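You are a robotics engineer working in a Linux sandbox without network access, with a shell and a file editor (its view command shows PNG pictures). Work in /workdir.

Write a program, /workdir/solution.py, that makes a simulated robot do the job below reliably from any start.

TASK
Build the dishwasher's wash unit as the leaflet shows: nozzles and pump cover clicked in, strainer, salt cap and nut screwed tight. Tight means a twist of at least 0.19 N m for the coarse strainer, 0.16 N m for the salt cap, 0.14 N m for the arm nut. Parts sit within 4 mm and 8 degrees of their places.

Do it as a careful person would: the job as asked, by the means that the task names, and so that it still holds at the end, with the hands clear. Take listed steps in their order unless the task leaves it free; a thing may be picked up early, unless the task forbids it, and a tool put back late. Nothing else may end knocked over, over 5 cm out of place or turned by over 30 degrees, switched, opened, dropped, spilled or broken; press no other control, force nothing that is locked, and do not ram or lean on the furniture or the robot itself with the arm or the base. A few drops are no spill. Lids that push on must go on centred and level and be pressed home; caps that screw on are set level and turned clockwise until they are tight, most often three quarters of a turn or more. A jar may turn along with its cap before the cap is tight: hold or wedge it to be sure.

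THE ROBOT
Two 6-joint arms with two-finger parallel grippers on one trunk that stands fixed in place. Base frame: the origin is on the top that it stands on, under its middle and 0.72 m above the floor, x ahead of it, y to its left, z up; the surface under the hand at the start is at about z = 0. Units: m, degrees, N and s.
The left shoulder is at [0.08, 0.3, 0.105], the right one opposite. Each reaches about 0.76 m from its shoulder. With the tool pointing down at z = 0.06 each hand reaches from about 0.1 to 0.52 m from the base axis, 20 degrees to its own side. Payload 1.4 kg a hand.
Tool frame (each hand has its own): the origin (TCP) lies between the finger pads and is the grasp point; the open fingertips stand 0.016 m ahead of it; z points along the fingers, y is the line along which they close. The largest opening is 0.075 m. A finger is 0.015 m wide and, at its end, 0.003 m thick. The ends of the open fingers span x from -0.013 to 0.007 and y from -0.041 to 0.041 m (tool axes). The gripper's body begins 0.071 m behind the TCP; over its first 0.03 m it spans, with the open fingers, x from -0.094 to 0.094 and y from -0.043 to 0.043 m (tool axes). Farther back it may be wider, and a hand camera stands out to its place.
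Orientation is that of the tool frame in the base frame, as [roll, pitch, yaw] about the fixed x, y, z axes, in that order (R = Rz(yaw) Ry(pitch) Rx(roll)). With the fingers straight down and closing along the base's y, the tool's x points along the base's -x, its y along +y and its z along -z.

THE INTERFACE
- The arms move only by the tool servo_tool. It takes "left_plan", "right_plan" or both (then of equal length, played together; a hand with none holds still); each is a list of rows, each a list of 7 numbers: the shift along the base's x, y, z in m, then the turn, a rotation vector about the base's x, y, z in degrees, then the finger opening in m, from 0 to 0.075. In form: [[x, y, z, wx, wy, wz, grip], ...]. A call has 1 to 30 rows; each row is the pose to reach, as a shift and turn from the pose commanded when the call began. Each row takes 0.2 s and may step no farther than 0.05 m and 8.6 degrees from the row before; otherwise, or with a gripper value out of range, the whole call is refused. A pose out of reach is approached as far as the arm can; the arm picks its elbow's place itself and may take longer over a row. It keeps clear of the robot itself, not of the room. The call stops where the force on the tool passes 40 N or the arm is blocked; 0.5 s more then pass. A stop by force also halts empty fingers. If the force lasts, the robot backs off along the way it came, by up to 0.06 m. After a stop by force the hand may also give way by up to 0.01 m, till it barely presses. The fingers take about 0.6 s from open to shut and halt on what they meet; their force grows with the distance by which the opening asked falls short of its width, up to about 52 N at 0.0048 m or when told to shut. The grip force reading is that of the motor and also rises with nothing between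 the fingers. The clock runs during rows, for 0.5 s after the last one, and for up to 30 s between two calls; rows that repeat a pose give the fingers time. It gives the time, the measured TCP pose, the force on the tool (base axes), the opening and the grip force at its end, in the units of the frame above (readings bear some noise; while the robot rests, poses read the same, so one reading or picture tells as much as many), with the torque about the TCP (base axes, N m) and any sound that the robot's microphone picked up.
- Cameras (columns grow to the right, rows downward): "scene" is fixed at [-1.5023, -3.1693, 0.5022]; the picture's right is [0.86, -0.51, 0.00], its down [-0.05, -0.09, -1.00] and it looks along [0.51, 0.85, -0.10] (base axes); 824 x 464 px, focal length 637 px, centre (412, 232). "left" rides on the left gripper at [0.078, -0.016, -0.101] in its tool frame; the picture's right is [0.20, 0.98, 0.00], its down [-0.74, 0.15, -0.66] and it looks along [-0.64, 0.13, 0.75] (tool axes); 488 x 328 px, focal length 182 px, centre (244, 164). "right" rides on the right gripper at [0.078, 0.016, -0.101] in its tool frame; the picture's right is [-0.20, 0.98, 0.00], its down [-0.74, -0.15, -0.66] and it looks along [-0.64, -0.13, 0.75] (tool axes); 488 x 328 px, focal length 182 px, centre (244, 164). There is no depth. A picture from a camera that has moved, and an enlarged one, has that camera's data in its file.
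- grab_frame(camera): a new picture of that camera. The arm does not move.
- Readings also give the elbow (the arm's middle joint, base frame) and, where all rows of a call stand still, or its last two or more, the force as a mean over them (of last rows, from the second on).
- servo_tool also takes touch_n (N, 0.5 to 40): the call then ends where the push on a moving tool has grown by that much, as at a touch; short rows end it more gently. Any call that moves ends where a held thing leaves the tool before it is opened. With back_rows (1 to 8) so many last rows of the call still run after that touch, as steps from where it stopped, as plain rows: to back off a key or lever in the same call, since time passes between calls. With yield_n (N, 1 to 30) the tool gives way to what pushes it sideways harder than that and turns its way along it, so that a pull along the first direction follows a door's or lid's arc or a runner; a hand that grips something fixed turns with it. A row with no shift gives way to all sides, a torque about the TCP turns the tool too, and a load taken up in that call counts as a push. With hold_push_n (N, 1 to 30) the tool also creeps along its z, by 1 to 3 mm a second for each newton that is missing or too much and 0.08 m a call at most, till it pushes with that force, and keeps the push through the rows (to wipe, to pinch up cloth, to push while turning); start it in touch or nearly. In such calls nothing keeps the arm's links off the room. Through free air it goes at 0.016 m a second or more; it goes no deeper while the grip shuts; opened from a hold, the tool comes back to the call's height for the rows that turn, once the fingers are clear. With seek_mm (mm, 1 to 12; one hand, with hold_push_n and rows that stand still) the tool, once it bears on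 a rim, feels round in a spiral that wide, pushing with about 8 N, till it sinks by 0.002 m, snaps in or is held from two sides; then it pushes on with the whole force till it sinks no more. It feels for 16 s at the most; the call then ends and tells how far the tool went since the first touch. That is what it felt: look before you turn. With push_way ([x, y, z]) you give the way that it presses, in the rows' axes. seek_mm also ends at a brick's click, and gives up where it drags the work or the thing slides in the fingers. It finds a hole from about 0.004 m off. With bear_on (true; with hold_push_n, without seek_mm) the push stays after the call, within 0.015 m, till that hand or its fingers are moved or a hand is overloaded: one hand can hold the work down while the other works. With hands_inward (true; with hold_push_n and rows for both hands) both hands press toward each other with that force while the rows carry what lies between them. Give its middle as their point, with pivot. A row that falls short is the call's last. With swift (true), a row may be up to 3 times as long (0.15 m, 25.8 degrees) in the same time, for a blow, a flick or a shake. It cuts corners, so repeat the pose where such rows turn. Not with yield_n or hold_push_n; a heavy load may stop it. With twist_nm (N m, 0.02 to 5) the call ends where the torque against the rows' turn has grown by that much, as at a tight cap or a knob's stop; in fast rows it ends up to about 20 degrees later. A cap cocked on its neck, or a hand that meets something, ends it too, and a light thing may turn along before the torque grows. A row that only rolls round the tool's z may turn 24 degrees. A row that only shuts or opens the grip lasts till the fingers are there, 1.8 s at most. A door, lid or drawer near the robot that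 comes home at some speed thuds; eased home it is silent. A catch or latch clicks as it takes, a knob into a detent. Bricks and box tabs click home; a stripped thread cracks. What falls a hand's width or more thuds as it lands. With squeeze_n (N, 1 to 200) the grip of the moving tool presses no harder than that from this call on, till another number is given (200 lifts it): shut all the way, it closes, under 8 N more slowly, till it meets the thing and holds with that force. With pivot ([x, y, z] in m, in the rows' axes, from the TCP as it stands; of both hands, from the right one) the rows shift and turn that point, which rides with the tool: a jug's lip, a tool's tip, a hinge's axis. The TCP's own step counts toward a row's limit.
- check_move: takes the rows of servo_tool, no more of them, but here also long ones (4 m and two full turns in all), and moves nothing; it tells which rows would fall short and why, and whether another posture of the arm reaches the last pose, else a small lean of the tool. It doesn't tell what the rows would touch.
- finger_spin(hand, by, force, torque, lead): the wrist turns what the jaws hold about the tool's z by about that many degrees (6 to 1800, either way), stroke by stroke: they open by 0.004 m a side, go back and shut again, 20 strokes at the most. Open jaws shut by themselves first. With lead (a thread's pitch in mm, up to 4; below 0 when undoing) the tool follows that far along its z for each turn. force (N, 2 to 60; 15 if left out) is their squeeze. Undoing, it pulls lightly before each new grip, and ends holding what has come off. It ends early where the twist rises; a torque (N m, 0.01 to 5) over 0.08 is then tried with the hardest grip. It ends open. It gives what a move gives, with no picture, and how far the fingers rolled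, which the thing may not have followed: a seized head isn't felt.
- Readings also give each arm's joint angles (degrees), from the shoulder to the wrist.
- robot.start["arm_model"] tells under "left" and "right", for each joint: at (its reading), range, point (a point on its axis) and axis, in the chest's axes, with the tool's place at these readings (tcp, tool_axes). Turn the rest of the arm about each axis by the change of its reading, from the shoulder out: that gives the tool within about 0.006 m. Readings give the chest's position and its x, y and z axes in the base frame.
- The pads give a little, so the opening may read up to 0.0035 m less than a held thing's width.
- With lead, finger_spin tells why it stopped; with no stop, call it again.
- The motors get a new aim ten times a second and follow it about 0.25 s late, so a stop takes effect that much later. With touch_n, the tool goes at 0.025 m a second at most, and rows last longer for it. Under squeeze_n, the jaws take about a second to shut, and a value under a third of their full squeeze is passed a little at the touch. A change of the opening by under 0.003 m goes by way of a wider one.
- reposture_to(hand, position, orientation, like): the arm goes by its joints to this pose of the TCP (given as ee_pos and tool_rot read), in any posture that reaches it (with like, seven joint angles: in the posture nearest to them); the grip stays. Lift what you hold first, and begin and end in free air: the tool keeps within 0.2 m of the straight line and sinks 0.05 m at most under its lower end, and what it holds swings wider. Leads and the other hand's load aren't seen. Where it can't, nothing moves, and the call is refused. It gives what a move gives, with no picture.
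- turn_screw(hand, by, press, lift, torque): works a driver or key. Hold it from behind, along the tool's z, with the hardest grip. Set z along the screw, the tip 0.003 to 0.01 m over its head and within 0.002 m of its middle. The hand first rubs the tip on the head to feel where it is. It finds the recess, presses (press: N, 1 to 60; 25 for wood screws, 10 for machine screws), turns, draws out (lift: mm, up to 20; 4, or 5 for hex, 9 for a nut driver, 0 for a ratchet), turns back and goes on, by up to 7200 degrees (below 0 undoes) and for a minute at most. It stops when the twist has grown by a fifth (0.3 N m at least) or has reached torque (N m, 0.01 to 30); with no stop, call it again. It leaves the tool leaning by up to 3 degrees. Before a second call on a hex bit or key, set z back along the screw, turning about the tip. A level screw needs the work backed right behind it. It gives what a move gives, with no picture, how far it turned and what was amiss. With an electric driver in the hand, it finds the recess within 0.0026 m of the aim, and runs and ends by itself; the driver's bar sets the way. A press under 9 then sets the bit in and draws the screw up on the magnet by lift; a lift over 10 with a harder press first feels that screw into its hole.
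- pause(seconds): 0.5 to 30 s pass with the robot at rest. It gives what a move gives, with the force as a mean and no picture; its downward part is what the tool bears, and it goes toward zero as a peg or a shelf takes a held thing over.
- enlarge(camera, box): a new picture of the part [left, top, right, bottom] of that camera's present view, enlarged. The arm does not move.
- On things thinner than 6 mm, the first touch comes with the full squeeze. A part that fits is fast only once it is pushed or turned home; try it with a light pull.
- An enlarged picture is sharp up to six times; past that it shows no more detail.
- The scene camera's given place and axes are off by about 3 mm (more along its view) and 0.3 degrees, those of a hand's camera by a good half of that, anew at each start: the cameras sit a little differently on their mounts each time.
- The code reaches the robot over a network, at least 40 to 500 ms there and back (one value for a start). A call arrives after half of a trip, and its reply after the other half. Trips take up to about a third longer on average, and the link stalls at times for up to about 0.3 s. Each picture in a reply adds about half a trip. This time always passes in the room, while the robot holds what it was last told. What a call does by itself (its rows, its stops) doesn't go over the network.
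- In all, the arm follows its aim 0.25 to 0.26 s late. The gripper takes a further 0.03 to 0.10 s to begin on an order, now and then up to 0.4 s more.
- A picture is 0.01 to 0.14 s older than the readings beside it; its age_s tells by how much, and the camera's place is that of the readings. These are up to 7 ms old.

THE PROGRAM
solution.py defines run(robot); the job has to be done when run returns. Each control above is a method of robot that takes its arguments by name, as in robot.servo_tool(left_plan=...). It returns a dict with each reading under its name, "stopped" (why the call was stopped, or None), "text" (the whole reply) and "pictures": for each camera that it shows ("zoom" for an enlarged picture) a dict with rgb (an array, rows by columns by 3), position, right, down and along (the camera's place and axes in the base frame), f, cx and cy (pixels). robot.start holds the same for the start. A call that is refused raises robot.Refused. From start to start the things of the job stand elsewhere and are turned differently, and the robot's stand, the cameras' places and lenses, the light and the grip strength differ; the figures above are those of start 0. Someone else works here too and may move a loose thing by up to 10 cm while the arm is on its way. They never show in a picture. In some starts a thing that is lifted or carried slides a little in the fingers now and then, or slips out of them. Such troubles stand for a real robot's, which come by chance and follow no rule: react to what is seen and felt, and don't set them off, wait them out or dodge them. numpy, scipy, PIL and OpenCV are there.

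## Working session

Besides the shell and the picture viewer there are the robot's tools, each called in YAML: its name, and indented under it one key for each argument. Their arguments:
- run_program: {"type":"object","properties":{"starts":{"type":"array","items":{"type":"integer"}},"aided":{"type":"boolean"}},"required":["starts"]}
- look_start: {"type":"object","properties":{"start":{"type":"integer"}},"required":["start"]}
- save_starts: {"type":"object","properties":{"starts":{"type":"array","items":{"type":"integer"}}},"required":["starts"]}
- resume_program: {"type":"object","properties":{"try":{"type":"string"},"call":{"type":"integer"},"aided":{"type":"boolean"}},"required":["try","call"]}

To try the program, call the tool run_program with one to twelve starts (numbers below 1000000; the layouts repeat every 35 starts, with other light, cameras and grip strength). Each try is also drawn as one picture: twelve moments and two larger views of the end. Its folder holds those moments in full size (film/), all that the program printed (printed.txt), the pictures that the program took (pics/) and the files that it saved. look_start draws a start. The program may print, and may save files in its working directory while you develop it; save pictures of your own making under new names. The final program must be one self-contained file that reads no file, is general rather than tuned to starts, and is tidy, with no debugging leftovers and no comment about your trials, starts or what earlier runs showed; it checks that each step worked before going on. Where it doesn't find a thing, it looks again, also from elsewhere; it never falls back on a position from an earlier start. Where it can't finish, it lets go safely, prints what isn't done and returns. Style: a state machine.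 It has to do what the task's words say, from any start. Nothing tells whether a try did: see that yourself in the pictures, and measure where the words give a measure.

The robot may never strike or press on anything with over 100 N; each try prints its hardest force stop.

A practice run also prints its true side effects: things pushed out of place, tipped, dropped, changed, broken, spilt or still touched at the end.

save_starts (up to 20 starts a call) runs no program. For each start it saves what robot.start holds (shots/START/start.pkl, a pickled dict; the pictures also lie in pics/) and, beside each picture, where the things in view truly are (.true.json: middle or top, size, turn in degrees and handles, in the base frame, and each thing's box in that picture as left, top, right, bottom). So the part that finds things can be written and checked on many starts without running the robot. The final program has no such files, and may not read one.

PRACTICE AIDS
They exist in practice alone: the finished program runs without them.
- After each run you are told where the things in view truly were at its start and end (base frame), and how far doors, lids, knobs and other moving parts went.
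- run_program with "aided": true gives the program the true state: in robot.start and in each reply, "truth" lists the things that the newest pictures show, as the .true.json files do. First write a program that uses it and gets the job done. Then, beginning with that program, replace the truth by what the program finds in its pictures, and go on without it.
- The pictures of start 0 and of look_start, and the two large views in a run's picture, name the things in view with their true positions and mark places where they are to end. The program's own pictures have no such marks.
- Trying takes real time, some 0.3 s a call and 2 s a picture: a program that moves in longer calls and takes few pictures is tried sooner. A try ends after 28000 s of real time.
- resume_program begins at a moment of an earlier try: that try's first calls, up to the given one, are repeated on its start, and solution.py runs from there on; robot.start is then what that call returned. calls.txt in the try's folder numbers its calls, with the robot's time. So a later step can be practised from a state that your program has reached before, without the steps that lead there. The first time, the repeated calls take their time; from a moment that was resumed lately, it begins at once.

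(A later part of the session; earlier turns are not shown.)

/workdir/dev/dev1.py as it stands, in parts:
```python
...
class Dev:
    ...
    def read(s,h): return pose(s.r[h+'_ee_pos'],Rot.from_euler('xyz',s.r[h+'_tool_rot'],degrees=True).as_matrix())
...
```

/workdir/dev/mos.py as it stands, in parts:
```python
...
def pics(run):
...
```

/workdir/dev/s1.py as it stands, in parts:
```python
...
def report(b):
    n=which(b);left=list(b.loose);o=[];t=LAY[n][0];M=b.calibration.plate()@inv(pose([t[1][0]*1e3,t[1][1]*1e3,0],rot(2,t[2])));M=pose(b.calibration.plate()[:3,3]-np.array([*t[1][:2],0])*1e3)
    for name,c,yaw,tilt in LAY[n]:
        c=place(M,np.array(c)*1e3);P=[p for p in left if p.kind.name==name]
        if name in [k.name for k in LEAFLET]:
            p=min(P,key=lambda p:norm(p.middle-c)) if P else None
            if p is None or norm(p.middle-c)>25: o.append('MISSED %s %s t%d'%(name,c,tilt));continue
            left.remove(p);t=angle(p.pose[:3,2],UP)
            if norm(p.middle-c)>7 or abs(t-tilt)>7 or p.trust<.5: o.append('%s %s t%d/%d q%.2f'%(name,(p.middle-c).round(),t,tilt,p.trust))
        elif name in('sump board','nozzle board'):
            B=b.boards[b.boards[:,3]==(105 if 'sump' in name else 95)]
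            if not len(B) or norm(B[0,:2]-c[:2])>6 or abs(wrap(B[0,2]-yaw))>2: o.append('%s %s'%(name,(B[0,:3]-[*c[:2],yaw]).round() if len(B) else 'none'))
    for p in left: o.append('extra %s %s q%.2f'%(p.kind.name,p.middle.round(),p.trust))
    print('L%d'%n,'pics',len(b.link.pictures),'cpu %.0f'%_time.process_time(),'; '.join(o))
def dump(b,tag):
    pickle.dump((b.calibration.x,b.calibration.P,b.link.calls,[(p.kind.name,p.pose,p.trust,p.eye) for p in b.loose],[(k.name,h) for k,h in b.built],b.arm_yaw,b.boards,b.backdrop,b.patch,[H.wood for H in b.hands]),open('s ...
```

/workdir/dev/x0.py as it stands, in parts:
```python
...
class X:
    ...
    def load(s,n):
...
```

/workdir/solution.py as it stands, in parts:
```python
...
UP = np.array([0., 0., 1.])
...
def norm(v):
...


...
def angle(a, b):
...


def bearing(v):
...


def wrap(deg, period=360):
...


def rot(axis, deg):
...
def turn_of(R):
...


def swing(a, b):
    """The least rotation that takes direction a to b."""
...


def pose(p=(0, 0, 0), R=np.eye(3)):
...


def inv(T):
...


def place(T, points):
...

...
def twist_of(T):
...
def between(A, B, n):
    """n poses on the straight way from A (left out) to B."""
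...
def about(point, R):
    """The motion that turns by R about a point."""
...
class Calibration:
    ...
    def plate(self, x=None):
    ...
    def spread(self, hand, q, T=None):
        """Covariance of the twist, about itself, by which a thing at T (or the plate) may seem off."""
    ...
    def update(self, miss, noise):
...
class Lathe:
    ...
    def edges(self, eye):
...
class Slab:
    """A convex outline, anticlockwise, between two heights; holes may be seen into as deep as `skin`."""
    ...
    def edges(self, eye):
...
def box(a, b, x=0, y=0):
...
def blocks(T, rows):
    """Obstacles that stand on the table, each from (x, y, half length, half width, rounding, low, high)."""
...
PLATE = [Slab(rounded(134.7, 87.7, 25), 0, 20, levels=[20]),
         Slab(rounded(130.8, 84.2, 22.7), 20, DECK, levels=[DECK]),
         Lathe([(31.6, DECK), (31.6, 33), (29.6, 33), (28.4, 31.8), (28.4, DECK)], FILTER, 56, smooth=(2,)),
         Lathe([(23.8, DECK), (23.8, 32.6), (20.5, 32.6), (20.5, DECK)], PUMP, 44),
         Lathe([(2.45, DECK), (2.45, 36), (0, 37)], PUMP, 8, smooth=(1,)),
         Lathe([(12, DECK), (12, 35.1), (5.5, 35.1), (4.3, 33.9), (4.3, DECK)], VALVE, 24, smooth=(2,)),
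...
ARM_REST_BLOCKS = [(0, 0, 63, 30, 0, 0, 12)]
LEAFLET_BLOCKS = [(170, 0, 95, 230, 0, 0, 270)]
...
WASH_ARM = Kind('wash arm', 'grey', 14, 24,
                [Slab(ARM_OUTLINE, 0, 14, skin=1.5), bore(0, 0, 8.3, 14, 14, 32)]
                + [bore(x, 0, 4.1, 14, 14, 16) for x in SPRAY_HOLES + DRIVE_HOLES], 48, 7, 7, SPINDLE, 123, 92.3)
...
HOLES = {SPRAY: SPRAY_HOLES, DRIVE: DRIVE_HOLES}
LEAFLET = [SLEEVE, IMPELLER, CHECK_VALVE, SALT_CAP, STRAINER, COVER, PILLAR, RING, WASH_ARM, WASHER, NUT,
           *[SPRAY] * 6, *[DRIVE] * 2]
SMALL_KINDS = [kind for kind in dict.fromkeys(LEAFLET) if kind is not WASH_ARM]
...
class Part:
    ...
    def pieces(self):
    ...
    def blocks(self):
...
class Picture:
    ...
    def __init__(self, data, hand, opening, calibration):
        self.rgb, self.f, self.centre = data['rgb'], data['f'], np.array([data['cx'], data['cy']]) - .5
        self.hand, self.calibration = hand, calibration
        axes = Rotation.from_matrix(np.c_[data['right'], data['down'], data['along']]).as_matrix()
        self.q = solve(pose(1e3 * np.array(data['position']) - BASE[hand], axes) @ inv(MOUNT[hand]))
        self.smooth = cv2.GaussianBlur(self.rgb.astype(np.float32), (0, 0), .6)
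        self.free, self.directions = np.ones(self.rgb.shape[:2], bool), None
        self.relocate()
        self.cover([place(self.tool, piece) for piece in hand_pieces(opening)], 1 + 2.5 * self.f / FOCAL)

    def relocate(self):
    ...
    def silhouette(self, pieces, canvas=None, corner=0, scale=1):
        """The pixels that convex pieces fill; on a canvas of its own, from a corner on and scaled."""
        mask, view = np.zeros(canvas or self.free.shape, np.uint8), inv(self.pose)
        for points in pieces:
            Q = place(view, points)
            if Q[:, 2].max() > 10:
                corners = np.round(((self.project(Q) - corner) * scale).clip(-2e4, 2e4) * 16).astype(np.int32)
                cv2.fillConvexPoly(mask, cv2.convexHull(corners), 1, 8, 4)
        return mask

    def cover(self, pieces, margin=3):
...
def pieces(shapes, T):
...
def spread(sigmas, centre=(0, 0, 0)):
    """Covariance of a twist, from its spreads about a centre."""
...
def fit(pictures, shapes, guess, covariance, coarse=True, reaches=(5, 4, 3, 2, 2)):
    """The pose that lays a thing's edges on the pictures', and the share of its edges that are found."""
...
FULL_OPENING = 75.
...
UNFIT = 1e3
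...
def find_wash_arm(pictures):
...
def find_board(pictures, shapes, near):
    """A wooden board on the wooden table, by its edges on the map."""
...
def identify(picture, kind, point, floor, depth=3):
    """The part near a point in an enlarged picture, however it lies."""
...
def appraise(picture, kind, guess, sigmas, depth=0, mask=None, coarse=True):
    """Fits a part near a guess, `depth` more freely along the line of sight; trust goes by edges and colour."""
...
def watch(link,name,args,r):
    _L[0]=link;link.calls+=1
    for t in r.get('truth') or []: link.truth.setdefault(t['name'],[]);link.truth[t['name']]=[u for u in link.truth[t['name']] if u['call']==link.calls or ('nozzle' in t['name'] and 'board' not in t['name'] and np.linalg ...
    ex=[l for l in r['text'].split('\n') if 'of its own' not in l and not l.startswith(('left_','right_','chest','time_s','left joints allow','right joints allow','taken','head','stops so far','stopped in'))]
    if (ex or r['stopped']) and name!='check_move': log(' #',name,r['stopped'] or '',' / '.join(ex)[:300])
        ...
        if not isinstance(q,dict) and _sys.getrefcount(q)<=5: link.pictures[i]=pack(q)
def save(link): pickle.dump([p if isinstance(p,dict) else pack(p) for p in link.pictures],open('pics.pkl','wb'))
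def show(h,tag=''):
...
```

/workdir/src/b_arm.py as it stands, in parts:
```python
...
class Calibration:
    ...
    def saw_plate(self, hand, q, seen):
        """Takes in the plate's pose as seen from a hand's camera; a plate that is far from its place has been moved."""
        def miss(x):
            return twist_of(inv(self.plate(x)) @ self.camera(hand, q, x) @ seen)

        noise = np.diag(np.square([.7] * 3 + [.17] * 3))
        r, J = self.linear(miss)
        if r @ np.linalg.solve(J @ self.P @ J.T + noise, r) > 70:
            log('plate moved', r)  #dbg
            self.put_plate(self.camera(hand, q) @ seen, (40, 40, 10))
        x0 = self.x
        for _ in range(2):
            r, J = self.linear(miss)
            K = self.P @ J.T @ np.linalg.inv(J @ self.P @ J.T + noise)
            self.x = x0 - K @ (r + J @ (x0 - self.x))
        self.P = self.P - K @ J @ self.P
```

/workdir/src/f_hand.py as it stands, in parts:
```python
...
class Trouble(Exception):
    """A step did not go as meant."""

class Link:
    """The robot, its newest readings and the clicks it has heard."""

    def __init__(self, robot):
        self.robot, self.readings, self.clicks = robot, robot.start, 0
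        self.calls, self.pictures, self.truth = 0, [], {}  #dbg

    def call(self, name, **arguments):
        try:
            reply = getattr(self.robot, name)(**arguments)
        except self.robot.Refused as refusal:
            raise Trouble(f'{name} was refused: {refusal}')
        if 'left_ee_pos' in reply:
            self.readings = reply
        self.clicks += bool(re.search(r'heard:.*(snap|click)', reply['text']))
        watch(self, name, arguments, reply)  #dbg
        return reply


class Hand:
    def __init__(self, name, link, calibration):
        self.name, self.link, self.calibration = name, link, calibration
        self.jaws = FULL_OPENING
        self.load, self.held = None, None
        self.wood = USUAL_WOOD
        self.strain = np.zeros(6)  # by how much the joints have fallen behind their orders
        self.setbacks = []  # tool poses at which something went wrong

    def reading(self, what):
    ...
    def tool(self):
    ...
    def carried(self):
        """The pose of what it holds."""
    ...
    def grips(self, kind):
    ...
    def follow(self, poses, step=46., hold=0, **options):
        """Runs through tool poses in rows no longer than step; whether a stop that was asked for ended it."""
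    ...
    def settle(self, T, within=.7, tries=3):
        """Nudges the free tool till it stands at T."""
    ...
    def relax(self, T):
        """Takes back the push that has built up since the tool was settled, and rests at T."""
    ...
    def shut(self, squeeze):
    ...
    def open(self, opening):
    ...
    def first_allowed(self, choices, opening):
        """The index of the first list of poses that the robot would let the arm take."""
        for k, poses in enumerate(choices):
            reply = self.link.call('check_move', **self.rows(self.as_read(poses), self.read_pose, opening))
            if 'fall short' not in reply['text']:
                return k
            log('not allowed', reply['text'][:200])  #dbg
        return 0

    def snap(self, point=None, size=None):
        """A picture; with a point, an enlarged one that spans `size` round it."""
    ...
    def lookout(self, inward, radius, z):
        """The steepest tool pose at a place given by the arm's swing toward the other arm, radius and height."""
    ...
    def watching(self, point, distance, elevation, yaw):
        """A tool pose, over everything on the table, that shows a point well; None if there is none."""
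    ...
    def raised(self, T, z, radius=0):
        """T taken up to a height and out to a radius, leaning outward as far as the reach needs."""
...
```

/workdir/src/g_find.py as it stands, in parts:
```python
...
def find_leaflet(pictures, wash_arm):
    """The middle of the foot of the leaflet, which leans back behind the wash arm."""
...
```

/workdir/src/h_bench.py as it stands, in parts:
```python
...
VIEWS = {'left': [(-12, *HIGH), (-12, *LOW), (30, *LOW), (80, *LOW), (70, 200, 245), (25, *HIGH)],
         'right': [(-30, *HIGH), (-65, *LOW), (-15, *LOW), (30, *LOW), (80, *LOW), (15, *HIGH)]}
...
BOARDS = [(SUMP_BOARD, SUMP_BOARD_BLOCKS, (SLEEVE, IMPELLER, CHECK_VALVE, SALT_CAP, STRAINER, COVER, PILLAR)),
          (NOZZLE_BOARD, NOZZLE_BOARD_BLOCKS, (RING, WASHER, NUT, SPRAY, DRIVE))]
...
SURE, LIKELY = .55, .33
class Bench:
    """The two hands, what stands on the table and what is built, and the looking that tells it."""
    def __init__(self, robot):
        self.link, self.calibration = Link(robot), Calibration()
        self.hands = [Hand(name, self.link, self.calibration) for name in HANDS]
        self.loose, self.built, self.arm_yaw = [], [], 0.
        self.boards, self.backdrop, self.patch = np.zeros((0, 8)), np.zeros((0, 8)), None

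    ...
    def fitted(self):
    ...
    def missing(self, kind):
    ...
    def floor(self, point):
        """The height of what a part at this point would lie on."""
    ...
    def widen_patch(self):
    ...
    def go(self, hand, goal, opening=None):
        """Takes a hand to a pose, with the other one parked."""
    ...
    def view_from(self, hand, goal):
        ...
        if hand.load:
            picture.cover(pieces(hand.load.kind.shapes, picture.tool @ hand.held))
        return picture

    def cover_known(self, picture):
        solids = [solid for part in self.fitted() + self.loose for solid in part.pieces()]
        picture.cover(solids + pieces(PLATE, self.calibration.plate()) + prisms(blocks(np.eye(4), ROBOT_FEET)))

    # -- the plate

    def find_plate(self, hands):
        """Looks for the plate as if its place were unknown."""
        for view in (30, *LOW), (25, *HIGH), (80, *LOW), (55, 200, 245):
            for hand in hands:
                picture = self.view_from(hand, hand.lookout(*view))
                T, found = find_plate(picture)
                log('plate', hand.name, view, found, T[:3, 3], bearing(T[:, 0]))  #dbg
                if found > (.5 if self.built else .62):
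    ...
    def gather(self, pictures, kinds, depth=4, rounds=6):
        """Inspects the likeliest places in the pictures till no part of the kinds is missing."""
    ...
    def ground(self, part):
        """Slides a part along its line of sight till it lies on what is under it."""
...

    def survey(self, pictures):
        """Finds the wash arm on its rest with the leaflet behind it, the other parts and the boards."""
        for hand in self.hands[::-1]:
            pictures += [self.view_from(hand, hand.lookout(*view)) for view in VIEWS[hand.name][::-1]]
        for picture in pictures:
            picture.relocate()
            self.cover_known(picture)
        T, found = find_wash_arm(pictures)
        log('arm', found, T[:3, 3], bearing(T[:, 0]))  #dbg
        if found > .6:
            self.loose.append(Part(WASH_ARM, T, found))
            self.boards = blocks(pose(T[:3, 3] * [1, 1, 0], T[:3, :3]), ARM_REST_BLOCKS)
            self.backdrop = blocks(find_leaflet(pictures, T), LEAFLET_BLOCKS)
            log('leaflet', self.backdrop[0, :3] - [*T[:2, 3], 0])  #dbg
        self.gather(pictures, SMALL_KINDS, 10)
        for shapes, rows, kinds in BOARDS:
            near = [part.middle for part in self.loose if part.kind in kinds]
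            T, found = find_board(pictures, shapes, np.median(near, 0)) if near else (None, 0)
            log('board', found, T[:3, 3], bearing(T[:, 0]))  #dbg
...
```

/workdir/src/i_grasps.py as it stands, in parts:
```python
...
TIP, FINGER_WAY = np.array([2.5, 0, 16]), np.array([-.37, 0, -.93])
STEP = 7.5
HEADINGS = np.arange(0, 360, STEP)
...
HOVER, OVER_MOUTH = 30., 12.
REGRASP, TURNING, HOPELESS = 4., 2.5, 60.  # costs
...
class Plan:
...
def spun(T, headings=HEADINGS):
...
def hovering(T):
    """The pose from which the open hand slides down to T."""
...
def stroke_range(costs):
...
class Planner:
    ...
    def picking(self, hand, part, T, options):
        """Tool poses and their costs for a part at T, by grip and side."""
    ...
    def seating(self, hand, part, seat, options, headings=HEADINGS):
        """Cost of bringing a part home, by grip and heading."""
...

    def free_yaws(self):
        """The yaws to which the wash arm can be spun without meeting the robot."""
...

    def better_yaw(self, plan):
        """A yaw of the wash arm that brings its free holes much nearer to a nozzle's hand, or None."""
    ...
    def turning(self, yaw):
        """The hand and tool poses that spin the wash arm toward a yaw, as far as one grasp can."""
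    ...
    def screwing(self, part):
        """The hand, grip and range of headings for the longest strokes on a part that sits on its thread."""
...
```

```bash
cd /workdir && python - <<'E'
def sub(f,a,b):
    s=open(f).read();assert s.count(a)>=1,(f,a);open(f,'w').write(s.replace(a,b,1))
f='src/h_bench.py'
sub(f,'''    # -- the plate
''','''    def cover_nearer(self, picture, part):
        """Masks the known things that may stand before a part."""
        eye, middle = picture.pose[:3, 3], part.middle
        solids = [solid for other in self.fitted() + self.loose if other is not part for solid in other.pieces()]
        picture.cover([solid for solid in solids + pieces(PLATE, self.calibration.plate())
                       if solid[:, 2].max() > middle[2] and norm(solid.mean(0) - eye) < norm(middle - eye)])

    # -- the plate
''')
s=open(f).read();a=s.index('    def survey(self')
s=s[:a]+'''    def look_round(self):
        return [self.view_from(hand, hand.lookout(*view))
                for hand in self.hands[::-1] for view in VIEWS[hand.name][::-1]]

    def survey(self, pictures):
        """Finds all the loose parts anew; the first time also the wash arm's rest, the leaflet and the boards."""
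        self.loose = [hand.load for hand in self.hands if hand.load]
        for picture in pictures:
            picture.relocate()
            self.cover_known(picture)
        if self.missing(WASH_ARM):
            T, found = find_wash_arm(pictures)
            log('arm', found, T[:3, 3], bearing(T[:, 0]))  #dbg
            if found > .6:
                self.loose.append(Part(WASH_ARM, T, found))
            if found > .6 and not len(self.backdrop):
                self.boards = np.vstack([self.boards, blocks(pose(T[:3, 3] * [1, 1, 0], T[:3, :3]), ARM_REST_BLOCKS)])
                self.backdrop = blocks(find_leaflet(pictures, T), LEAFLET_BLOCKS)
                log('leaflet', self.backdrop[0, :3] - [*T[:2, 3], 0])  #dbg
        self.gather(pictures, SMALL_KINDS, 10)
        for shapes, rows, kinds in BOARDS if self.patch is None else ():
            near = [part.middle for part in self.loose if part.kind in kinds]
            T, found = find_board(pictures, shapes, np.median(near, 0)) if near else (None, 0)
            log('board', found, T[:3, 3], bearing(T[:, 0]))  #dbg
            if found > .4:
                self.boards = np.vstack([self.boards, blocks(pose(T[:3, 3] * [1, 1, 0], T[:3, :3]), rows)])
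        for part in self.loose:
            if part.kind is not WASH_ARM:
                self.ground(part)
        self.widen_patch()

    def search_near(self, hand, point, kind):
        """Looks for a part of this kind round the place where it was last."""
        pictures, known = [], list(self.loose)
        for view in (300, 75, 0), (300, 70, 50), (300, 70, -50), (340, 55, 0):
            goal = hand.watching(point * [1, 1, 0], *view)
            if goal is not None and self.missing(kind):
                pictures.append(self.view_from(hand, goal))
                if kind is WASH_ARM:
                    self.cover_known(pictures[-1])
                    T, found = find_wash_arm(pictures)
                    self.loose += [Part(kind, T, found)] * int(found > .6)
                elif len(pictures) > 1:
                    self.gather(pictures, [kind], rounds=2)
        for part in self.loose:
            if part not in known and kind is not WASH_ARM:
                self.ground(part)
        self.widen_patch()

    # -- close looks

    def recheck(self, hand, part):
        """A loose part as it looks from the hand over it."""
        kind = part.kind
        zoom = hand.snap(part.middle, 200 if kind is WASH_ARM else 1.3 * kind.size + 25)
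        self.cover_nearer(zoom, part)
        if kind is WASH_ARM:
            return Part(kind, *fit([hand.snap(), zoom], kind.shapes, part.pose, spread((5, 4, 2, 1.5, 1, 1.5))))
        seen = appraise(zoom, kind, part.pose, (3, 3, 2.5, 4, 4, .1))
        if seen.trust < SURE or kind in HOLES:
            anew = identify(zoom, kind, part.middle, self.floor(part.middle))
            seen = anew if anew.trust > seen.trust + .03 else seen
        if angle(seen.pose[:3, 2], UP) < 5:
            upright = about(seen.middle, swing(seen.pose[:3, 2], UP)) @ seen.pose
            seen = appraise(zoom, kind, upright, (2, 2, 1.5, .3, .3, .1), coarse=False)
        return seen

    def look_at_load(self, hand):
        """Measures how a part lies in the fingers, where it may have slid."""
        kind = hand.load.kind
        pictures = [hand.snap(place(hand.carried, kind.middle), 200 if kind is WASH_ARM else 1.3 * kind.size + 14)]
        pictures += [hand.snap()] if kind is WASH_ARM else []
        guess, pinch = pictures[0].tool @ hand.held, place(inv(hand.held), TIP + kind.depth * FINGER_WAY)
        fits = [fit(pictures, kind.shapes, guess, spread(sigmas, pinch))
                for sigmas in ((1.2, .8, 1.2, 1.2, 1.5, .5), (4, 1, 4, 2, 9, .5))]
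        T, found = fits[int(fits[1][1] > fits[0][1] + .05)]
        log('held', fits[0][1], fits[1][1], twist_of(pose(-pinch) @ inv(guess) @ T @ pose(pinch)))  #dbg
        hand.held = inv(pictures[0].tool) @ T
        return found

    def sight_arm(self, pictures):
        """The fitted wash arm's pose in whole or enlarged pictures, however it has spun, and the trust in it."""
        T, covariance = self.seat(WASH_ARM), spread((2, 2, 2, .6, .6, 3))
        fits = [fit(pictures, WASH_ARM.shapes, T, covariance)]
        if fits[0][1] < .55:
            fits += [fit(pictures, WASH_ARM.shapes, guess, covariance) for guess in spun(T, np.arange(-88, 89, 8))]
        T, found = max(fits, key=lambda entry: entry[1] * len(pictures[0].edges(WASH_ARM.shapes, entry[0])[0]) ** .15)
        if found > .45:
            self.arm_yaw += wrap(bearing(T[:, 0]) - bearing(self.seat(WASH_ARM)[:, 0]))
        return T, found

    def sight_seat(self, hand, part, hole):
        """The pose of a part's seat as it looks from the hand over it."""
        kind = part.kind
        over = UP * (kind.mouth - kind.home)
        pictures = [hand.snap(), hand.snap(place(self.seat(kind, hole), over), 90)]
        hiding = [other for other in self.fitted() if kind.seat or other.kind is not WASH_ARM]
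        hiding.append(Part(kind, hand.carried) if hand.load else part)
        for picture in pictures:
            picture.cover([solid for other in hiding for solid in other.pieces()])
        shapes, known = PLATE, self.calibration.plate()
        if kind.seat:
            T, _ = fit(pictures, shapes, known, spread((3, 3, 2, .4, .4, 1)))
        else:
            T, _ = self.sight_arm(pictures)
            shapes, known = WASH_ARM.shapes, self.seat(WASH_ARM)
        seat = self.seat(kind, hole)
        mouth = place(inv(known) @ seat, over)
        T, found = fit(pictures, shapes, T, spread((2, 2, 2, .4, .4, .5), mouth), False, (6, 4, 3, 2, 2))
        offset = place(T, mouth) - place(known, mouth)
        log('seat', found, offset, 'yaw %.1f' % self.arm_yaw)  #dbg
        if found < .4 or norm(offset) > 8:
            raise Astray(f'the seat of the {kind.name} is not where it was')
        return pose(offset) @ seat

    def sight_seated(self, hand, part, seat):
        """A part on or over its seat, by those of its edges that the seat cannot hide."""
        kind = part.kind
        zoom = hand.snap(part.middle, 200 if kind is WASH_ARM else 1.3 * kind.size + 25)
        self.cover_nearer(zoom, part)
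        screen = Slab(box(900, 900), -200, min(kind.mouth - kind.home, kind.height - 4) - .5, step=2000)
        fits = []
        for rise in np.r_[part.pose[2, 3] - seat[2, 3], 6:kind.mouth - kind.home + 6:6]:
            guess = pose(seat[:3, 3] + rise * UP, swing(part.pose[:3, 2], UP) @ part.pose[:3, :3])
            lean = 5 if fits else 1.5
            fits.append(fit([zoom], kind.shapes + [screen], guess, spread((.7, .7, 3, lean, lean, 2), kind.middle)))
            if fits[0][1] > .5:
                break
        return Part(kind, *max(fits, key=lambda entry: entry[1]))


'''
open(f,'w').write(s)
sub('src/f_hand.py','''class Link:''','''class Astray(Trouble):
    """The plate is not where it was."""


class Link:''')
sub('src/i_grasps.py','''    def free_yaws(self):''','''    def any_rest(self, hand):
        """The pose in which a hand can best put down what it holds."""
        part, grip = hand.load, inv(hand.held)[None]
        groups = self.rests(part, hand, hand) if part.kind is not WASH_ARM else ()
        rests = [part.pose] + [T for group in groups for T in group]
        return min(rests, key=lambda T: self.picking(hand, part, T, grip)[1].min() + 3 * (T[2, 2] < .9))

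    def free_yaws(self):''')
E
cat > src/j_job.py <<'E'
# ---------------------------------------------------------------- the job

SQUEEZE, FULL_SQUEEZE = 42, 200
TIGHT, FIRM = .5, .35  # N m: the twist aimed at, and the least that is accepted
PROBES = [(0, 0, 0), (1.5, 0, 0), (-1.5, 0, 0), (0, 1.5, 0), (0, -1.5, 0), (3, 0, 0), (-3, 0, 0)]  # in the tool's frame
PATIENCE = 14          # plans and recoveries for one part

State = Enum('State', 'FIND_PLATE CALIBRATE SURVEY NEXT LOCATE PLAN TURN_ARM APPROACH GRIP SET_DOWN CARRY LINE_UP '
                      'INSERT PRESS ENGAGE RELEASE SCREW CHECK ALIGN RECOVER GIVE_UP PARK DONE')


class Job:
    """The state machine. Each state is the method of that name, and returns the state that follows."""

    def __init__(self, robot):
        self.bench = Bench(robot)
        self.planner = Planner(self.bench)
        self.hand, self.task, self.trouble = self.bench.hands[0], None, None
        self.pictures, self.patience, self.last_seen = [], PATIENCE, None
        self.seat, self.sweep, self.probes, self.clicks, self.wanted_yaw = None, 0., 0, 0, None

    def run(self):
        state = State.FIND_PLATE
        state = resumed(self, state)  #dbg
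        while state is not State.DONE:
            entered(self, state)  #dbg
            try:
                state = getattr(self, state.name.lower())()
            except Trouble as trouble:
                self.trouble = trouble
                log('TROUBLE', state.name, trouble)  #dbg
                state = {State.GIVE_UP: State.PARK, State.PARK: State.DONE}.get(state, State.RECOVER)
        undone = [kind.name for kind in LEAFLET[len(self.bench.built):]]
        print(f"Not done: {', '.join(undone)} ({self.trouble})." if undone else 'The wash unit is built.')

    @property
    def kind(self):
        return LEAFLET[len(self.bench.built)]

    def lose(self, part):
        self.last_seen = part.middle
        self.bench.loose = [other for other in self.bench.loose if other is not part]

    # -- finding

    def find_plate(self):
        for hand in self.bench.hands:
            self.bench.park(hand)
        self.bench.find_plate(self.bench.hands)
        return State.CALIBRATE

    def calibrate(self):
        shown = [self.bench.calibrate(hand) for hand in self.bench.hands]
        if not any(shown):
            raise Astray('the sump plate is not where it was')
        self.pictures = [] if self.bench.built else shown[0] + shown[1]
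        return State.SURVEY if self.bench.patch is None else State.NEXT

    def survey(self):
        self.bench.survey(self.pictures + self.bench.look_round())
        self.pictures = []
        return State.NEXT

    def next(self):
        self.patience -= 1
        if len(self.bench.built) == len(LEAFLET):
            return State.ALIGN if self.patience > PATIENCE - 5 else State.PARK
        if self.patience < 0:
            return State.GIVE_UP
        if self.hand.load:
            return State.CARRY if self.task.rest is None else State.SET_DOWN
        if self.last_seen is not None:
            return State.LOCATE
        if not any(part.kind is self.kind for part in self.bench.loose):
            self.trouble, self.patience = f'no {self.kind.name} is to be found', self.patience - 3
            return State.SURVEY
        return State.PLAN

    def locate(self):
        point, self.last_seen = self.last_seen, None
        self.bench.search_near(self.hand, point, self.kind)
        return State.NEXT

    def plan(self):
        self.task = self.planner.plan(self.kind)
        self.hand = self.task.hand
        log('plan', self.kind.name, self.hand.name, 'cost %.1f' % self.task.cost, 'lean %.0f' % (angle(self.task.grip[:3, 2], -UP) * np.sign(self.task.grip[0, 2])), 'hole', self.task.hole, 'rest', None if self.task.rest is None else self.task.rest[:3, 3], 'at', self.task.part.middle)  #dbg
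        if self.task.cost >= UNFIT:
            self.lose(self.task.part)
            raise Trouble(f'the {self.kind.name} is out of reach')
        if self.kind in HOLES and self.task.cost > REGRASP and self.wanted_yaw is None:
            self.wanted_yaw = self.planner.better_yaw(self.task)
            if self.wanted_yaw is not None:
                return State.TURN_ARM
        return State.APPROACH

    # -- picking up and putting down

    def hover_at(self, rest, grip):
        """Takes the hand over a part's pose, from the best side that the robot allows; the pose as of that side."""
        hand, part = self.hand, self.task.part
        poses, costs = (table[0] for table in self.planner.picking(hand, part, rest, grip[None]))
        order = [k for k in np.argsort(costs)[:12] if costs[k] < min(costs.min() + 10, UNFIT)]
        if not order:
            raise Trouble(f'the place of the {part.kind.name} is out of reach')
        best = order[hand.first_allowed([[poses[k], hovering(poses[k])] for k in order], part.kind.gape)]
        self.bench.go(hand, hovering(poses[best]), None if hand.load else part.kind.gape)
        return poses[best] @ inv(grip)

    def approach(self):
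        part = self.task.part
        part.pose = self.hover_at(part.pose, self.task.grip)
        seen = self.bench.recheck(self.hand, part)
        log('recheck', seen.trust, seen.middle - part.middle, 'tilt %.0f' % angle(seen.pose[:3, 2], UP), truth(self, part))  #dbg
        if seen.trust < (.55 if part.kind is WASH_ARM else LIKELY):
            self.lose(part)
            return State.NEXT
        old, new = part.pose[:3, 2], seen.pose[:3, 2]
        new = -new if part.kind.two_ended and old @ new < 0 else new
        changed = norm(seen.middle - part.middle) > 9 or angle(old, new) > 12
        R = seen.pose[:3, :3] if part.kind is WASH_ARM else swing(old, new) @ part.pose[:3, :3]
        part.pose = pose(seen.middle, R) @ pose(-part.kind.middle)
        return State.NEXT if changed else State.GRIP

    def close_on(self, T, squeeze):
        """Slides the open hand down to T and shuts it."""
        hand = self.hand
        near = between(T, hovering(T), 2)[0]
        if hand.tool[2, 3] > near[2, 3]:
            hand.follow([near])
            hand.settle(near, 1, 2)
        hand.follow([T], step=6)
        hand.settle(T, 1, 1)
        log('close', (hand.tool - T)[:3, 3], 'F', hand.push)  #dbg
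        if norm((hand.tool - T)[:3, 3]) > 4.5:
            raise Trouble('the fingers met something on their way down')
        hand.shut(squeeze)

    def grip(self):
        hand, part, kind = self.hand, self.task.part, self.kind
        T = part.pose @ self.task.grip
        self.close_on(T, SQUEEZE)
        log('shut', hand.opening, hand.reading('finger_force'))  #dbg
        if not hand.grips(kind):
            raise Trouble(f'the fingers missed the {kind.name}')
        hand.load, hand.held = part, pose((inv(hand.tool) @ T)[:3, 3] * [1, 0, 1]) @ inv(self.task.grip)
        self.lift()
        if self.bench.look_at_load(hand) < .3:
            self.task.rest = part.pose
        self.probes = 0
        return State.CARRY if self.task.rest is None else State.SET_DOWN

    def lift(self):
        """Raises the hand, and what it holds clear of its seat."""
        hand, height = self.hand, HOVER
        if hand.load and norm((hand.carried - self.bench.seat(self.kind, self.task.hole))[:2, 3]) < 12:
            height = max(self.kind.mouth + OVER_MOUTH - hand.carried[2, 3], 5)
        hand.follow([hand.raised(hand.tool, hand.tool[2, 3] + height)], step=10)

    def set_down(self):
        hand, part = self.hand, self.task.part
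        if self.planner.picking(hand, part, self.task.rest, inv(hand.held)[None])[1].min() > HOPELESS:
            self.task.rest = self.planner.any_rest(hand)
        rest = self.hover_at(self.task.rest, inv(hand.held))
        self.bench.look_at_load(hand)
        T = rest @ inv(hand.held)
        hand.follow([pose(7 * UP) @ T], step=12)
        hand.settle(pose(5 * UP) @ T, 1)
        for depth in 3, 6:
            hand.follow([pose(-depth * UP) @ T], step=2, hold=1)
            if (hand.tool - T)[2, 3] > 2.5 - depth:
                break
        log('set down', (hand.tool - T)[:3, 3], 'F', hand.push)  #dbg
        hand.relax(hand.tool)
        part.pose = hand.carried
        self.let_go()
        return State.NEXT

    def let_go(self):
        self.hand.open(self.kind.gape)
        self.hand.follow([hovering(self.hand.tool)], step=10)

    # -- fitting

    def holding_at(self, foot):
        """The tool pose that holds the part in line with its seat, its foot at this height over the plate's."""
        return pose(UP * (foot - self.kind.home)) @ self.seat @ inv(self.hand.held)

    @property
    def foot(self):
        return (self.hand.carried - self.seat)[2, 3] + self.kind.home

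    def carry(self):
        hand, kind = self.hand, self.kind
        seat = self.bench.seat(kind, self.task.hole)
        costs = self.planner.seating(hand, hand.load, seat, inv(hand.held)[None])[0]
        if costs.min() > max(self.task.cost + 15, 30):
            self.task.rest = self.planner.any_rest(hand)
            return State.SET_DOWN
        last, first = stroke_range(costs)
        headings = np.arange(first, last - 1, -STEP) if kind.torque else HEADINGS[np.argsort(costs)[:8]]
        choices = [spun(seat, heading) @ inv(hand.held) for heading in headings[:12]]
        over = pose(UP * (kind.mouth + OVER_MOUTH - kind.home))
        heading = headings[hand.first_allowed([[T, over @ T] for T in choices], kind.gape)]
        self.seat, self.sweep = spun(seat, heading), min(heading - last, 165)
        log('carry', 'cost %.1f' % costs.min(), 'heading', heading, self.sweep)  #dbg
        self.bench.go(hand, self.holding_at(kind.mouth + OVER_MOUTH + 4))
        return State.LINE_UP

    def line_up(self):
        hand, kind = self.hand, self.kind
        for _ in range(4):
            hand.settle(self.holding_at(kind.mouth + OVER_MOUTH), 2, 2)
            found = self.bench.look_at_load(hand)
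            if found < .3 or angle(hand.carried[:3, 2], UP) > 10:
                self.task.rest = None if found > .3 else self.planner.any_rest(hand)
                return State.NEXT
            self.seat[:3, 3] = self.bench.sight_seat(hand, hand.load, self.task.hole)[:3, 3]
            if norm((hand.carried - self.seat)[:2, 3]) < 5 and angle(hand.carried[:3, 2], UP) < 4:
                self.seat[:2, 3] += (hand.tool[:3, :3] @ PROBES[self.probes])[:2]
                return State.INSERT
        raise Trouble(f'the {kind.name} cannot be lined up')

    def lower(self, foot, enough):
        """Lowers the part's foot toward a height; whether it sank far enough."""
        for _ in range(2):
            self.hand.follow([self.holding_at(foot)], step=3.5, hold=1)
            log('lower', foot, (self.hand.carried - self.seat)[:2, 3], self.foot, 'F', self.hand.push)  #dbg
            if self.foot < enough:
                return True
        return False

    def insert(self):
        hand, kind = self.hand, self.kind
        hand.follow([self.holding_at(kind.mouth + 5)])
        hand.settle(self.holding_at(kind.mouth + 2.5))
        log('near', (hand.carried - self.seat)[:2, 3], self.foot, 'F', hand.push)  #dbg
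        self.clicks, end = self.bench.link.clicks, kind.home + kind.pitch * kind.turns + kind.drop
        if not self.lower(max(kind.mouth - 6, end - 4), max(kind.mouth - 2.5, end + 3)):
            return self.back_off()
        if kind.clicks:
            return State.PRESS
        for foot in np.linspace(kind.mouth - 6, end - 2, 2 + int(kind.mouth - end) // 30)[1:] if self.foot > end + 1 else ():
            if not self.lower(foot, foot + 5):
                return self.back_off()
        if kind.torque:
            return State.ENGAGE
        hand.relax(hand.tool)
        return State.RELEASE

    def back_off(self):
        """Lifts a part that did not go in, to try again a little aside."""
        self.hand.relax(self.hand.tool)
        self.hand.follow([self.holding_at(self.kind.mouth + OVER_MOUTH)], step=6)
        self.probes += 1
        log('BACK OFF', self.probes)  #dbg
        if self.probes < len(PROBES):
            return State.LINE_UP
        self.task.rest = self.planner.any_rest(self.hand)
        return State.SET_DOWN

    def fast(self):
        """Whether the part stays down under a light pull."""
        foot = self.foot
        self.hand.strain = np.zeros(6)
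        self.hand.follow([self.holding_at(foot + 9)], step=3, hold=1)
        risen = self.foot - foot
        log('pull', risen, 'F', self.hand.push)  #dbg
        self.hand.relax(self.holding_at(foot))
        return risen < 4.5

    def press(self):
        hand, kind, push = self.hand, self.kind, self.hand.push
        for _ in range(16):
            if self.bench.link.clicks > self.clicks or hand.push - push > 13 + self.probes or self.foot < kind.home - 26:
                break
            hand.follow([self.holding_at(self.foot - 4)], hold=2)
            log('press', (hand.carried - self.seat)[:2, 3], self.foot, 'F', hand.push)  #dbg
        hand.relax(self.holding_at(kind.home))
        log('eased', (hand.carried - self.seat)[:2, 3], self.foot, 'F', hand.push)  #dbg
        return State.RELEASE if self.bench.link.clicks > self.clicks or self.fast() else self.back_off()

    def release(self):
        hand, part = self.hand, self.task.part
        part.pose = pose(self.seat[:3, 3] + UP * (self.foot - self.kind.home) * bool(self.kind.torque), hand.carried[:3, :3])
        if part.kind is WASH_ARM:
            self.bench.arm_yaw = bearing(part.pose[:, 0]) - bearing(self.bench.calibration.plate()[:, 0])
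        self.let_go()
        return State.SCREW if part.kind.torque else State.CHECK

    def check(self):
        part = self.task.part
        seat = self.bench.sight_seat(self.hand, part, self.task.hole)
        seen = self.bench.sight_seated(self.hand, part, seat)
        off, tilt = (seen.pose - seat)[:3, 3], angle(seen.pose[:3, 2], UP)
        log('check', part.kind.name, seen.trust, off, 'tilt %.1f' % tilt, truth(self, part))  #dbg
        if seen.trust > .3 and norm(off) < 3 and tilt < 5:
            self.bench.loose.remove(part)
            self.bench.built.append((part.kind, self.task.hole))
            self.patience, self.wanted_yaw = PATIENCE, None
            for hand in self.bench.hands:
                hand.setbacks = []
        elif seen.trust > .3:
            part.pose = seen.pose
        else:
            self.lose(part)
        return State.NEXT

    # -- screwing

    @property
    def twist(self):
        return self.hand.reading('ft_torque')[2]

    def tighten(self):
        """Winds on in small steps from where the twist rose; whether the part proved tight."""
        hand, axis = self.hand, self.seat[:3, 3]
        for _ in range(7):
            hand.follow([about(axis, rot(2, -2.5)) @ hand.tool], hold=2)
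            log('twist', self.twist)  #dbg
            if self.twist > TIGHT:
                break
        tight = self.twist > FIRM
        hand.relax(hand.tool)
        log('eased', self.twist)  #dbg
        return tight

    def stroke(self, start, grip, sweep):
        """Turns the gripped part clockwise from a pose; by how far, and whether it is tight."""
        hand, turned = self.hand, 0.
        for _ in range(4):
            angles = np.arange(turned + STEP, sweep + 1, STEP)
            if not len(angles):
                break
            poses = pose(-UP * (1 + angles[:, None] * self.kind.pitch / 360)) @ spun(start, -angles) @ grip
            stopped = hand.follow(poses, hold=2, twist_nm=.25)
            tight = stopped and self.tighten()
            turned = wrap(bearing(start[:, 0]) - bearing((hand.tool @ inv(grip))[:, 0]) - 90) + 90
            log('stroke', turned, tight, 'T', self.twist, 'F', hand.push, truth(self, self.task.part))  #dbg
            if tight or not stopped:
                return turned, tight
        return turned, False

    def engage(self):
        hand = self.hand
        start = pose(UP * (self.foot - self.kind.home)) @ self.seat
        turned, _ = self.stroke(start, inv(hand.held), self.sweep)
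        self.seat = spun(self.seat, -turned)
        hand.relax(hand.tool)
        if turned < 45 or self.fast():
            return State.RELEASE
        self.seat = spun(self.seat, turned)
        return self.back_off()

    def screw(self):
        part, kind = self.task.part, self.kind
        cost, hand, grip, first, last = self.planner.screwing(part)
        log('screwing', hand.name, cost, first, last, 'lean %.0f' % angle(grip[:3, 2], -UP))  #dbg
        self.hand, headings = hand, np.arange(first, first - (first - last) / 2, -STEP)
        poses = spun(pose(part.pose[:3, 3]), headings) @ grip
        best = hand.first_allowed([[T, hovering(T)] for T in poses], kind.gape)
        first = headings[best]
        self.bench.go(hand, hovering(poses[best]), kind.gape)
        self.seat = pose(self.bench.sight_seat(hand, part, self.task.hole)[:3, 3])
        seen = self.bench.sight_seated(hand, part, self.seat)
        rise, total, proofs = np.clip((seen.pose - self.seat)[2, 3], 0, kind.mouth - kind.home), 0, 0
        log('on thread', seen.trust, rise)  #dbg
        while proofs < 2:
            if seen.trust < .3 or total > 360 * kind.turns + 540:
                self.lose(part)
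                raise Trouble(f'the {kind.name} does not come tight')
            start = spun(pose(UP * rise) @ self.seat, first)
            self.close_on(start @ grip, FULL_SQUEEZE)
            if not hand.grips(kind):
                raise Trouble(f'the fingers missed the {kind.name}')
            turned, tight = self.stroke(start, grip, first - last)
            total, rise = total + max(turned, 20), max(rise - turned * kind.pitch / 360, 0)
            proofs = tight * (1 + proofs * (turned < 30))
            part.pose = pose(UP * rise) @ self.seat
            hand.relax(hand.tool)
            if proofs < 2:
                hand.open(kind.gape)
                back = np.linspace(first - turned, first, 2 + int(abs(turned) / STEP))[1:]
                hand.follow(spun(pose(UP * (rise + .5)) @ self.seat, back) @ grip)
        part.pose = self.seat
        self.let_go()
        return State.CHECK

    # -- the wash arm on its spindle

    def turn_arm(self):
        bench = self.bench
        cost, self.hand, poses = self.planner.turning(self.wanted_yaw)
        log('turning', self.hand.name, cost, bench.arm_yaw, self.wanted_yaw, len(poses))  #dbg
        if cost > HOPELESS:
            return State.NEXT
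        hand, yaw = self.hand, bench.arm_yaw
        bench.go(hand, hovering(poses[0]), WASH_ARM.gape)
        picture = hand.snap()
        picture.cover([solid for part in bench.fitted() if part.pose[2, 3] > WASH_ARM.home for solid in part.pieces()])
        T, found = bench.sight_arm([picture])
        log('arm', found, bench.arm_yaw)  #dbg
        if found < .45:
            raise Astray('the wash arm is not where it was')
        if abs(bench.arm_yaw - yaw) > 2:
            return State.TURN_ARM
        hub = T[:3, 3]
        poses = about(hub, rot(2, bench.arm_yaw - yaw)) @ pose(hub - bench.seat(WASH_ARM)[:3, 3]) @ poses
        self.close_on(poses[0], 20)
        start = hand.tool
        try:
            hand.follow(poses[1:], step=14, hold=2)
        finally:
            bench.arm_yaw += wrap(turn_of(hand.tool[:3, :3] @ start[:3, :3].T)[2])
        hand.relax(hand.tool)
        hand.open(WASH_ARM.gape)
        hand.follow([hovering(hand.tool)], step=10)
        self.patience -= 1
        return State.TURN_ARM if abs(bench.arm_yaw - self.wanted_yaw) > 6 and self.patience > 6 else State.NEXT

    def align(self):
        """Leaves the wash arm along the plate, as the leaflet shows it, if it can spin there."""
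        yaws = self.planner.free_yaws()
        yaw = yaws[(abs(wrap(yaws, 180)) + abs(yaws - self.bench.arm_yaw) / 100).argmin()]
        if abs(wrap(yaw, 180)) > 6 or abs(wrap(self.bench.arm_yaw, 180)) < 4:
            return State.PARK
        self.wanted_yaw = yaw - wrap(yaw, 180)
        return State.TURN_ARM

    # -- mishaps and the end

    def recover(self):
        hand = self.hand
        self.patience -= 1
        if self.patience < 0:
            return State.GIVE_UP
        if hand.load and not hand.grips(hand.load.kind):
            hand.load.pose = hand.carried
            self.lose(hand.load)
            hand.open(FULL_OPENING)
        else:
            hand.setbacks.append(hand.tool)
            if not hand.load and hand.jaws == 0:
                hand.relax(hand.tool)
                hand.open(min(hand.opening + 20, FULL_OPENING))
        self.lift()
        return State.FIND_PLATE if isinstance(self.trouble, Astray) or self.bench.patch is None else State.NEXT

    def give_up(self):
        if self.hand.load:
            self.task.rest = self.planner.any_rest(self.hand)
            self.set_down()
        return State.PARK

    def park(self):
        for hand in self.bench.hands:
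            self.bench.park(hand)
        return State.DONE


def run(robot):
    cv2.setNumThreads(1)
    Job(robot).run()
E
cat > dev/hook.py <<'E'
import pickle,time as _time,sys as _sys,os as _os,glob as _glob,traceback as _tb
np.set_printoptions(precision=2,suppress=True,linewidth=220)
_L=[None];_F=[None];_EV=[]
def log(*a):
    l=_L[0]
    if _F[0] is None: _F[0]=open('log.txt','w',buffering=1)
    t=' '.join(['%d|%.0f'%(l.calls,l.readings['time_s']) if l else '',*[str(np.round(x,1)) if isinstance(x,np.ndarray) else '%.2f'%x if isinstance(x,(float,np.floating)) else str(x) for x in a]])
    _F[0].write(t+'\n')
    if a[0] in('TROUBLE','BACK OFF','plate moved'): _EV.append(t[:130])
def watch(link,name,args,r):
    _L[0]=link;link.calls+=1
    for t in r.get('truth') or []: link.truth.setdefault(t['name'],[]);link.truth[t['name']]=[u for u in link.truth[t['name']] if u['call']==link.calls or ('nozzle' in t['name'] and 'board' not in t['name'] and np.linalg.norm(np.subtract(u['centre'],t['centre']))>.01)]+[dict(t,call=link.calls)]
    ex=[l for l in r['text'].split('\n') if 'of its own' not in l and not l.startswith(('left_','right_','chest','time_s','left joints allow','right joints allow','taken','head','stops so far','stopped in'))]
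    if (ex or r['stopped']) and name!='check_move': log(' #',name,r['stopped'] or '',' / '.join(ex)[:300])
def truth(job,part):
    c=job.bench.link.truth.get(part.kind.name)
    if not c: return ''
    t=min(c,key=lambda t:norm(np.array(t['centre'])*1000-part.middle)+100*(t['call']<job.bench.link.calls))
    return 'TRUE %s y%d t%d%s'%((np.array(t['centre'])*1000).round(),t['yaw'],t['tilt'],'' if t['call']==job.bench.link.calls else ' old')
def pack(p):
    d={k:v for k,v in p.__dict__.items() if k not in('smooth','directions','calibration','rgb','free') and not k.startswith('_')}
    d['drawn']=[u.astype(np.float32) for u in d.get('drawn',[])[-3:]]
    d['png']=cv2.imencode('.jpg',p.rgb,[cv2.IMWRITE_JPEG_QUALITY,97,cv2.IMWRITE_JPEG_SAMPLING_FACTOR,cv2.IMWRITE_JPEG_SAMPLING_FACTOR_444])[1];d['free']=np.packbits(p.free);d['shape']=p.free.shape;return d
def keep(link,p):
    p.call=link.calls;link.pictures.append(p)
    for i,q in enumerate(link.pictures[:-4]):
        if not isinstance(q,dict) and _sys.getrefcount(q)<=5: link.pictures[i]=pack(q)
def save(link): pickle.dump([p if isinstance(p,dict) else pack(p) for p in link.pictures],open('pics.pkl','wb'))
_KN={k.name:k for k in LEAFLET}
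def snapshot(j):
    b=j.bench;t=j.task;ix=lambda p:b.loose.index(p) if p in b.loose else None
    return dict(x=b.calibration.x.copy(),P=b.calibration.P.copy(),calls=b.link.calls,clicks=b.link.clicks,time=b.link.readings['time_s'],loose=[(p.kind.name,p.pose.copy(),p.trust,p.eye) for p in b.loose],built=[(k.name,h) for k,h in b.built],
      bench={k:getattr(b,k) for k in('arm_yaw','boards','backdrop','patch')},hands=[dict(jaws=H.jaws,held=H.held,wood=H.wood,strain=H.strain,setbacks=list(H.setbacks),load=ix(H.load)) for H in b.hands],hand=b.hands.index(j.hand),
      task=t and (t.cost,ix(t.part),b.hands.index(t.hand),t.grip,t.hole,t.rest),job={k:(v.copy() if isinstance(v,np.ndarray) else v) for k,v in j.__dict__.items() if k not in('bench','planner','hand','task','trouble','pictures')})
def restore(j,d):
    b=j.bench;b.calibration.x,b.calibration.P,b.link.calls,b.link.clicks=d['x'],d['P'],d['calls'],d['clicks'];b.__dict__.update(d['bench']);j.__dict__.update(d['job'])
    b.loose=[Part(_KN[n],*r) for n,*r in d['loose']];b.built=[(_KN[n],h) for n,h in d['built']];j.hand=b.hands[d['hand']]
    for H,h in zip(b.hands,d['hands']): H.__dict__.update(h);H.load=None if h['load'] is None else b.loose[h['load']]
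    t=d['task'];j.task=t and Plan(t[0],None if t[1] is None else b.loose[t[1]],b.hands[t[2]],*t[3:])
_S=[];_J=[None]
def entered(j,state):
    _J[0]=j;_L[0]=j.bench.link;log('==',state.name);_S.append((state.name,snapshot(j)))
    if state.name in('NEXT','RECOVER'): pickle.dump(_S,open('states.pkl','wb'))
    if state.name=='NEXT' and not j.bench.built and len(_S)<6 and j.bench.link.calls<200: report(j.bench)
    if state.name=='NEXT' and len(j.bench.built)>=STOP_AFTER: raise SystemExit
def resumed(j,state):
    _J[0]=j;_L[0]=j.bench.link
    if j.bench.link.readings['time_s']<1: return state
    run,call,name=(open('/workdir/resume.txt').read().split()+[None])[:3]
    S=[s for s in pickle.load(open(_glob.glob('/workdir/runs/%s*/states.pkl'%run)[0],'rb')) if s[1]['calls']==int(call) and name in(None,s[0])]
    restore(j,S[0][1]);return State[S[0][0]]
_run=run
def run(robot):
    try: _run(robot)
    except SystemExit: pass
    except Exception: print(_tb.format_exc()[-900:]);log(_tb.format_exc())
    finally:
        j=_J[0];save(j.bench.link);pickle.dump(_S,open('states.pkl','wb'))
        print('built',len(j.bench.built),'calls',j.bench.link.calls,'cpu %.0f'%_time.process_time());print('\n'.join(_EV[:8]))
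E
python - <<'E'
s=open('/workdir/dev/s1.py').read();s=s[:s.index('def dump')].replace("print('L%d'%n","log('L%d'%n");open('/workdir/dev/s1.py','w').write(s)
E
cat > dev/mx.sh <<'E'
#!/bin/bash
# dev build; optional arg: stop after so many parts
cd /workdir; (cat src/[a-z]_*.py dev/hook.py dev/laytxt.py dev/s1.py; echo "STOP_AFTER=${1:-99}") > solution.py; python -c "exec(open('solution.py').read())"
E
dev/mx.sh 7; python -m pyflakes solution.py 2>&1 | head; cat /tmp/sim0.txt /tmp/sim1.txt | awk 'NF>2' | sort -n | tail -n +8
```

```text
python3.13: No module named pyflakes
18  71s sp R-105:55 L-45:5
19  97s dr R+150:22 R+82:13 R-45:4 | align-7>7(r0)
```

```bash
cd /workdir && dev/mx.sh; cat /tmp/sim0.txt /tmp/sim1.txt | wc -l
```

```text
22
```

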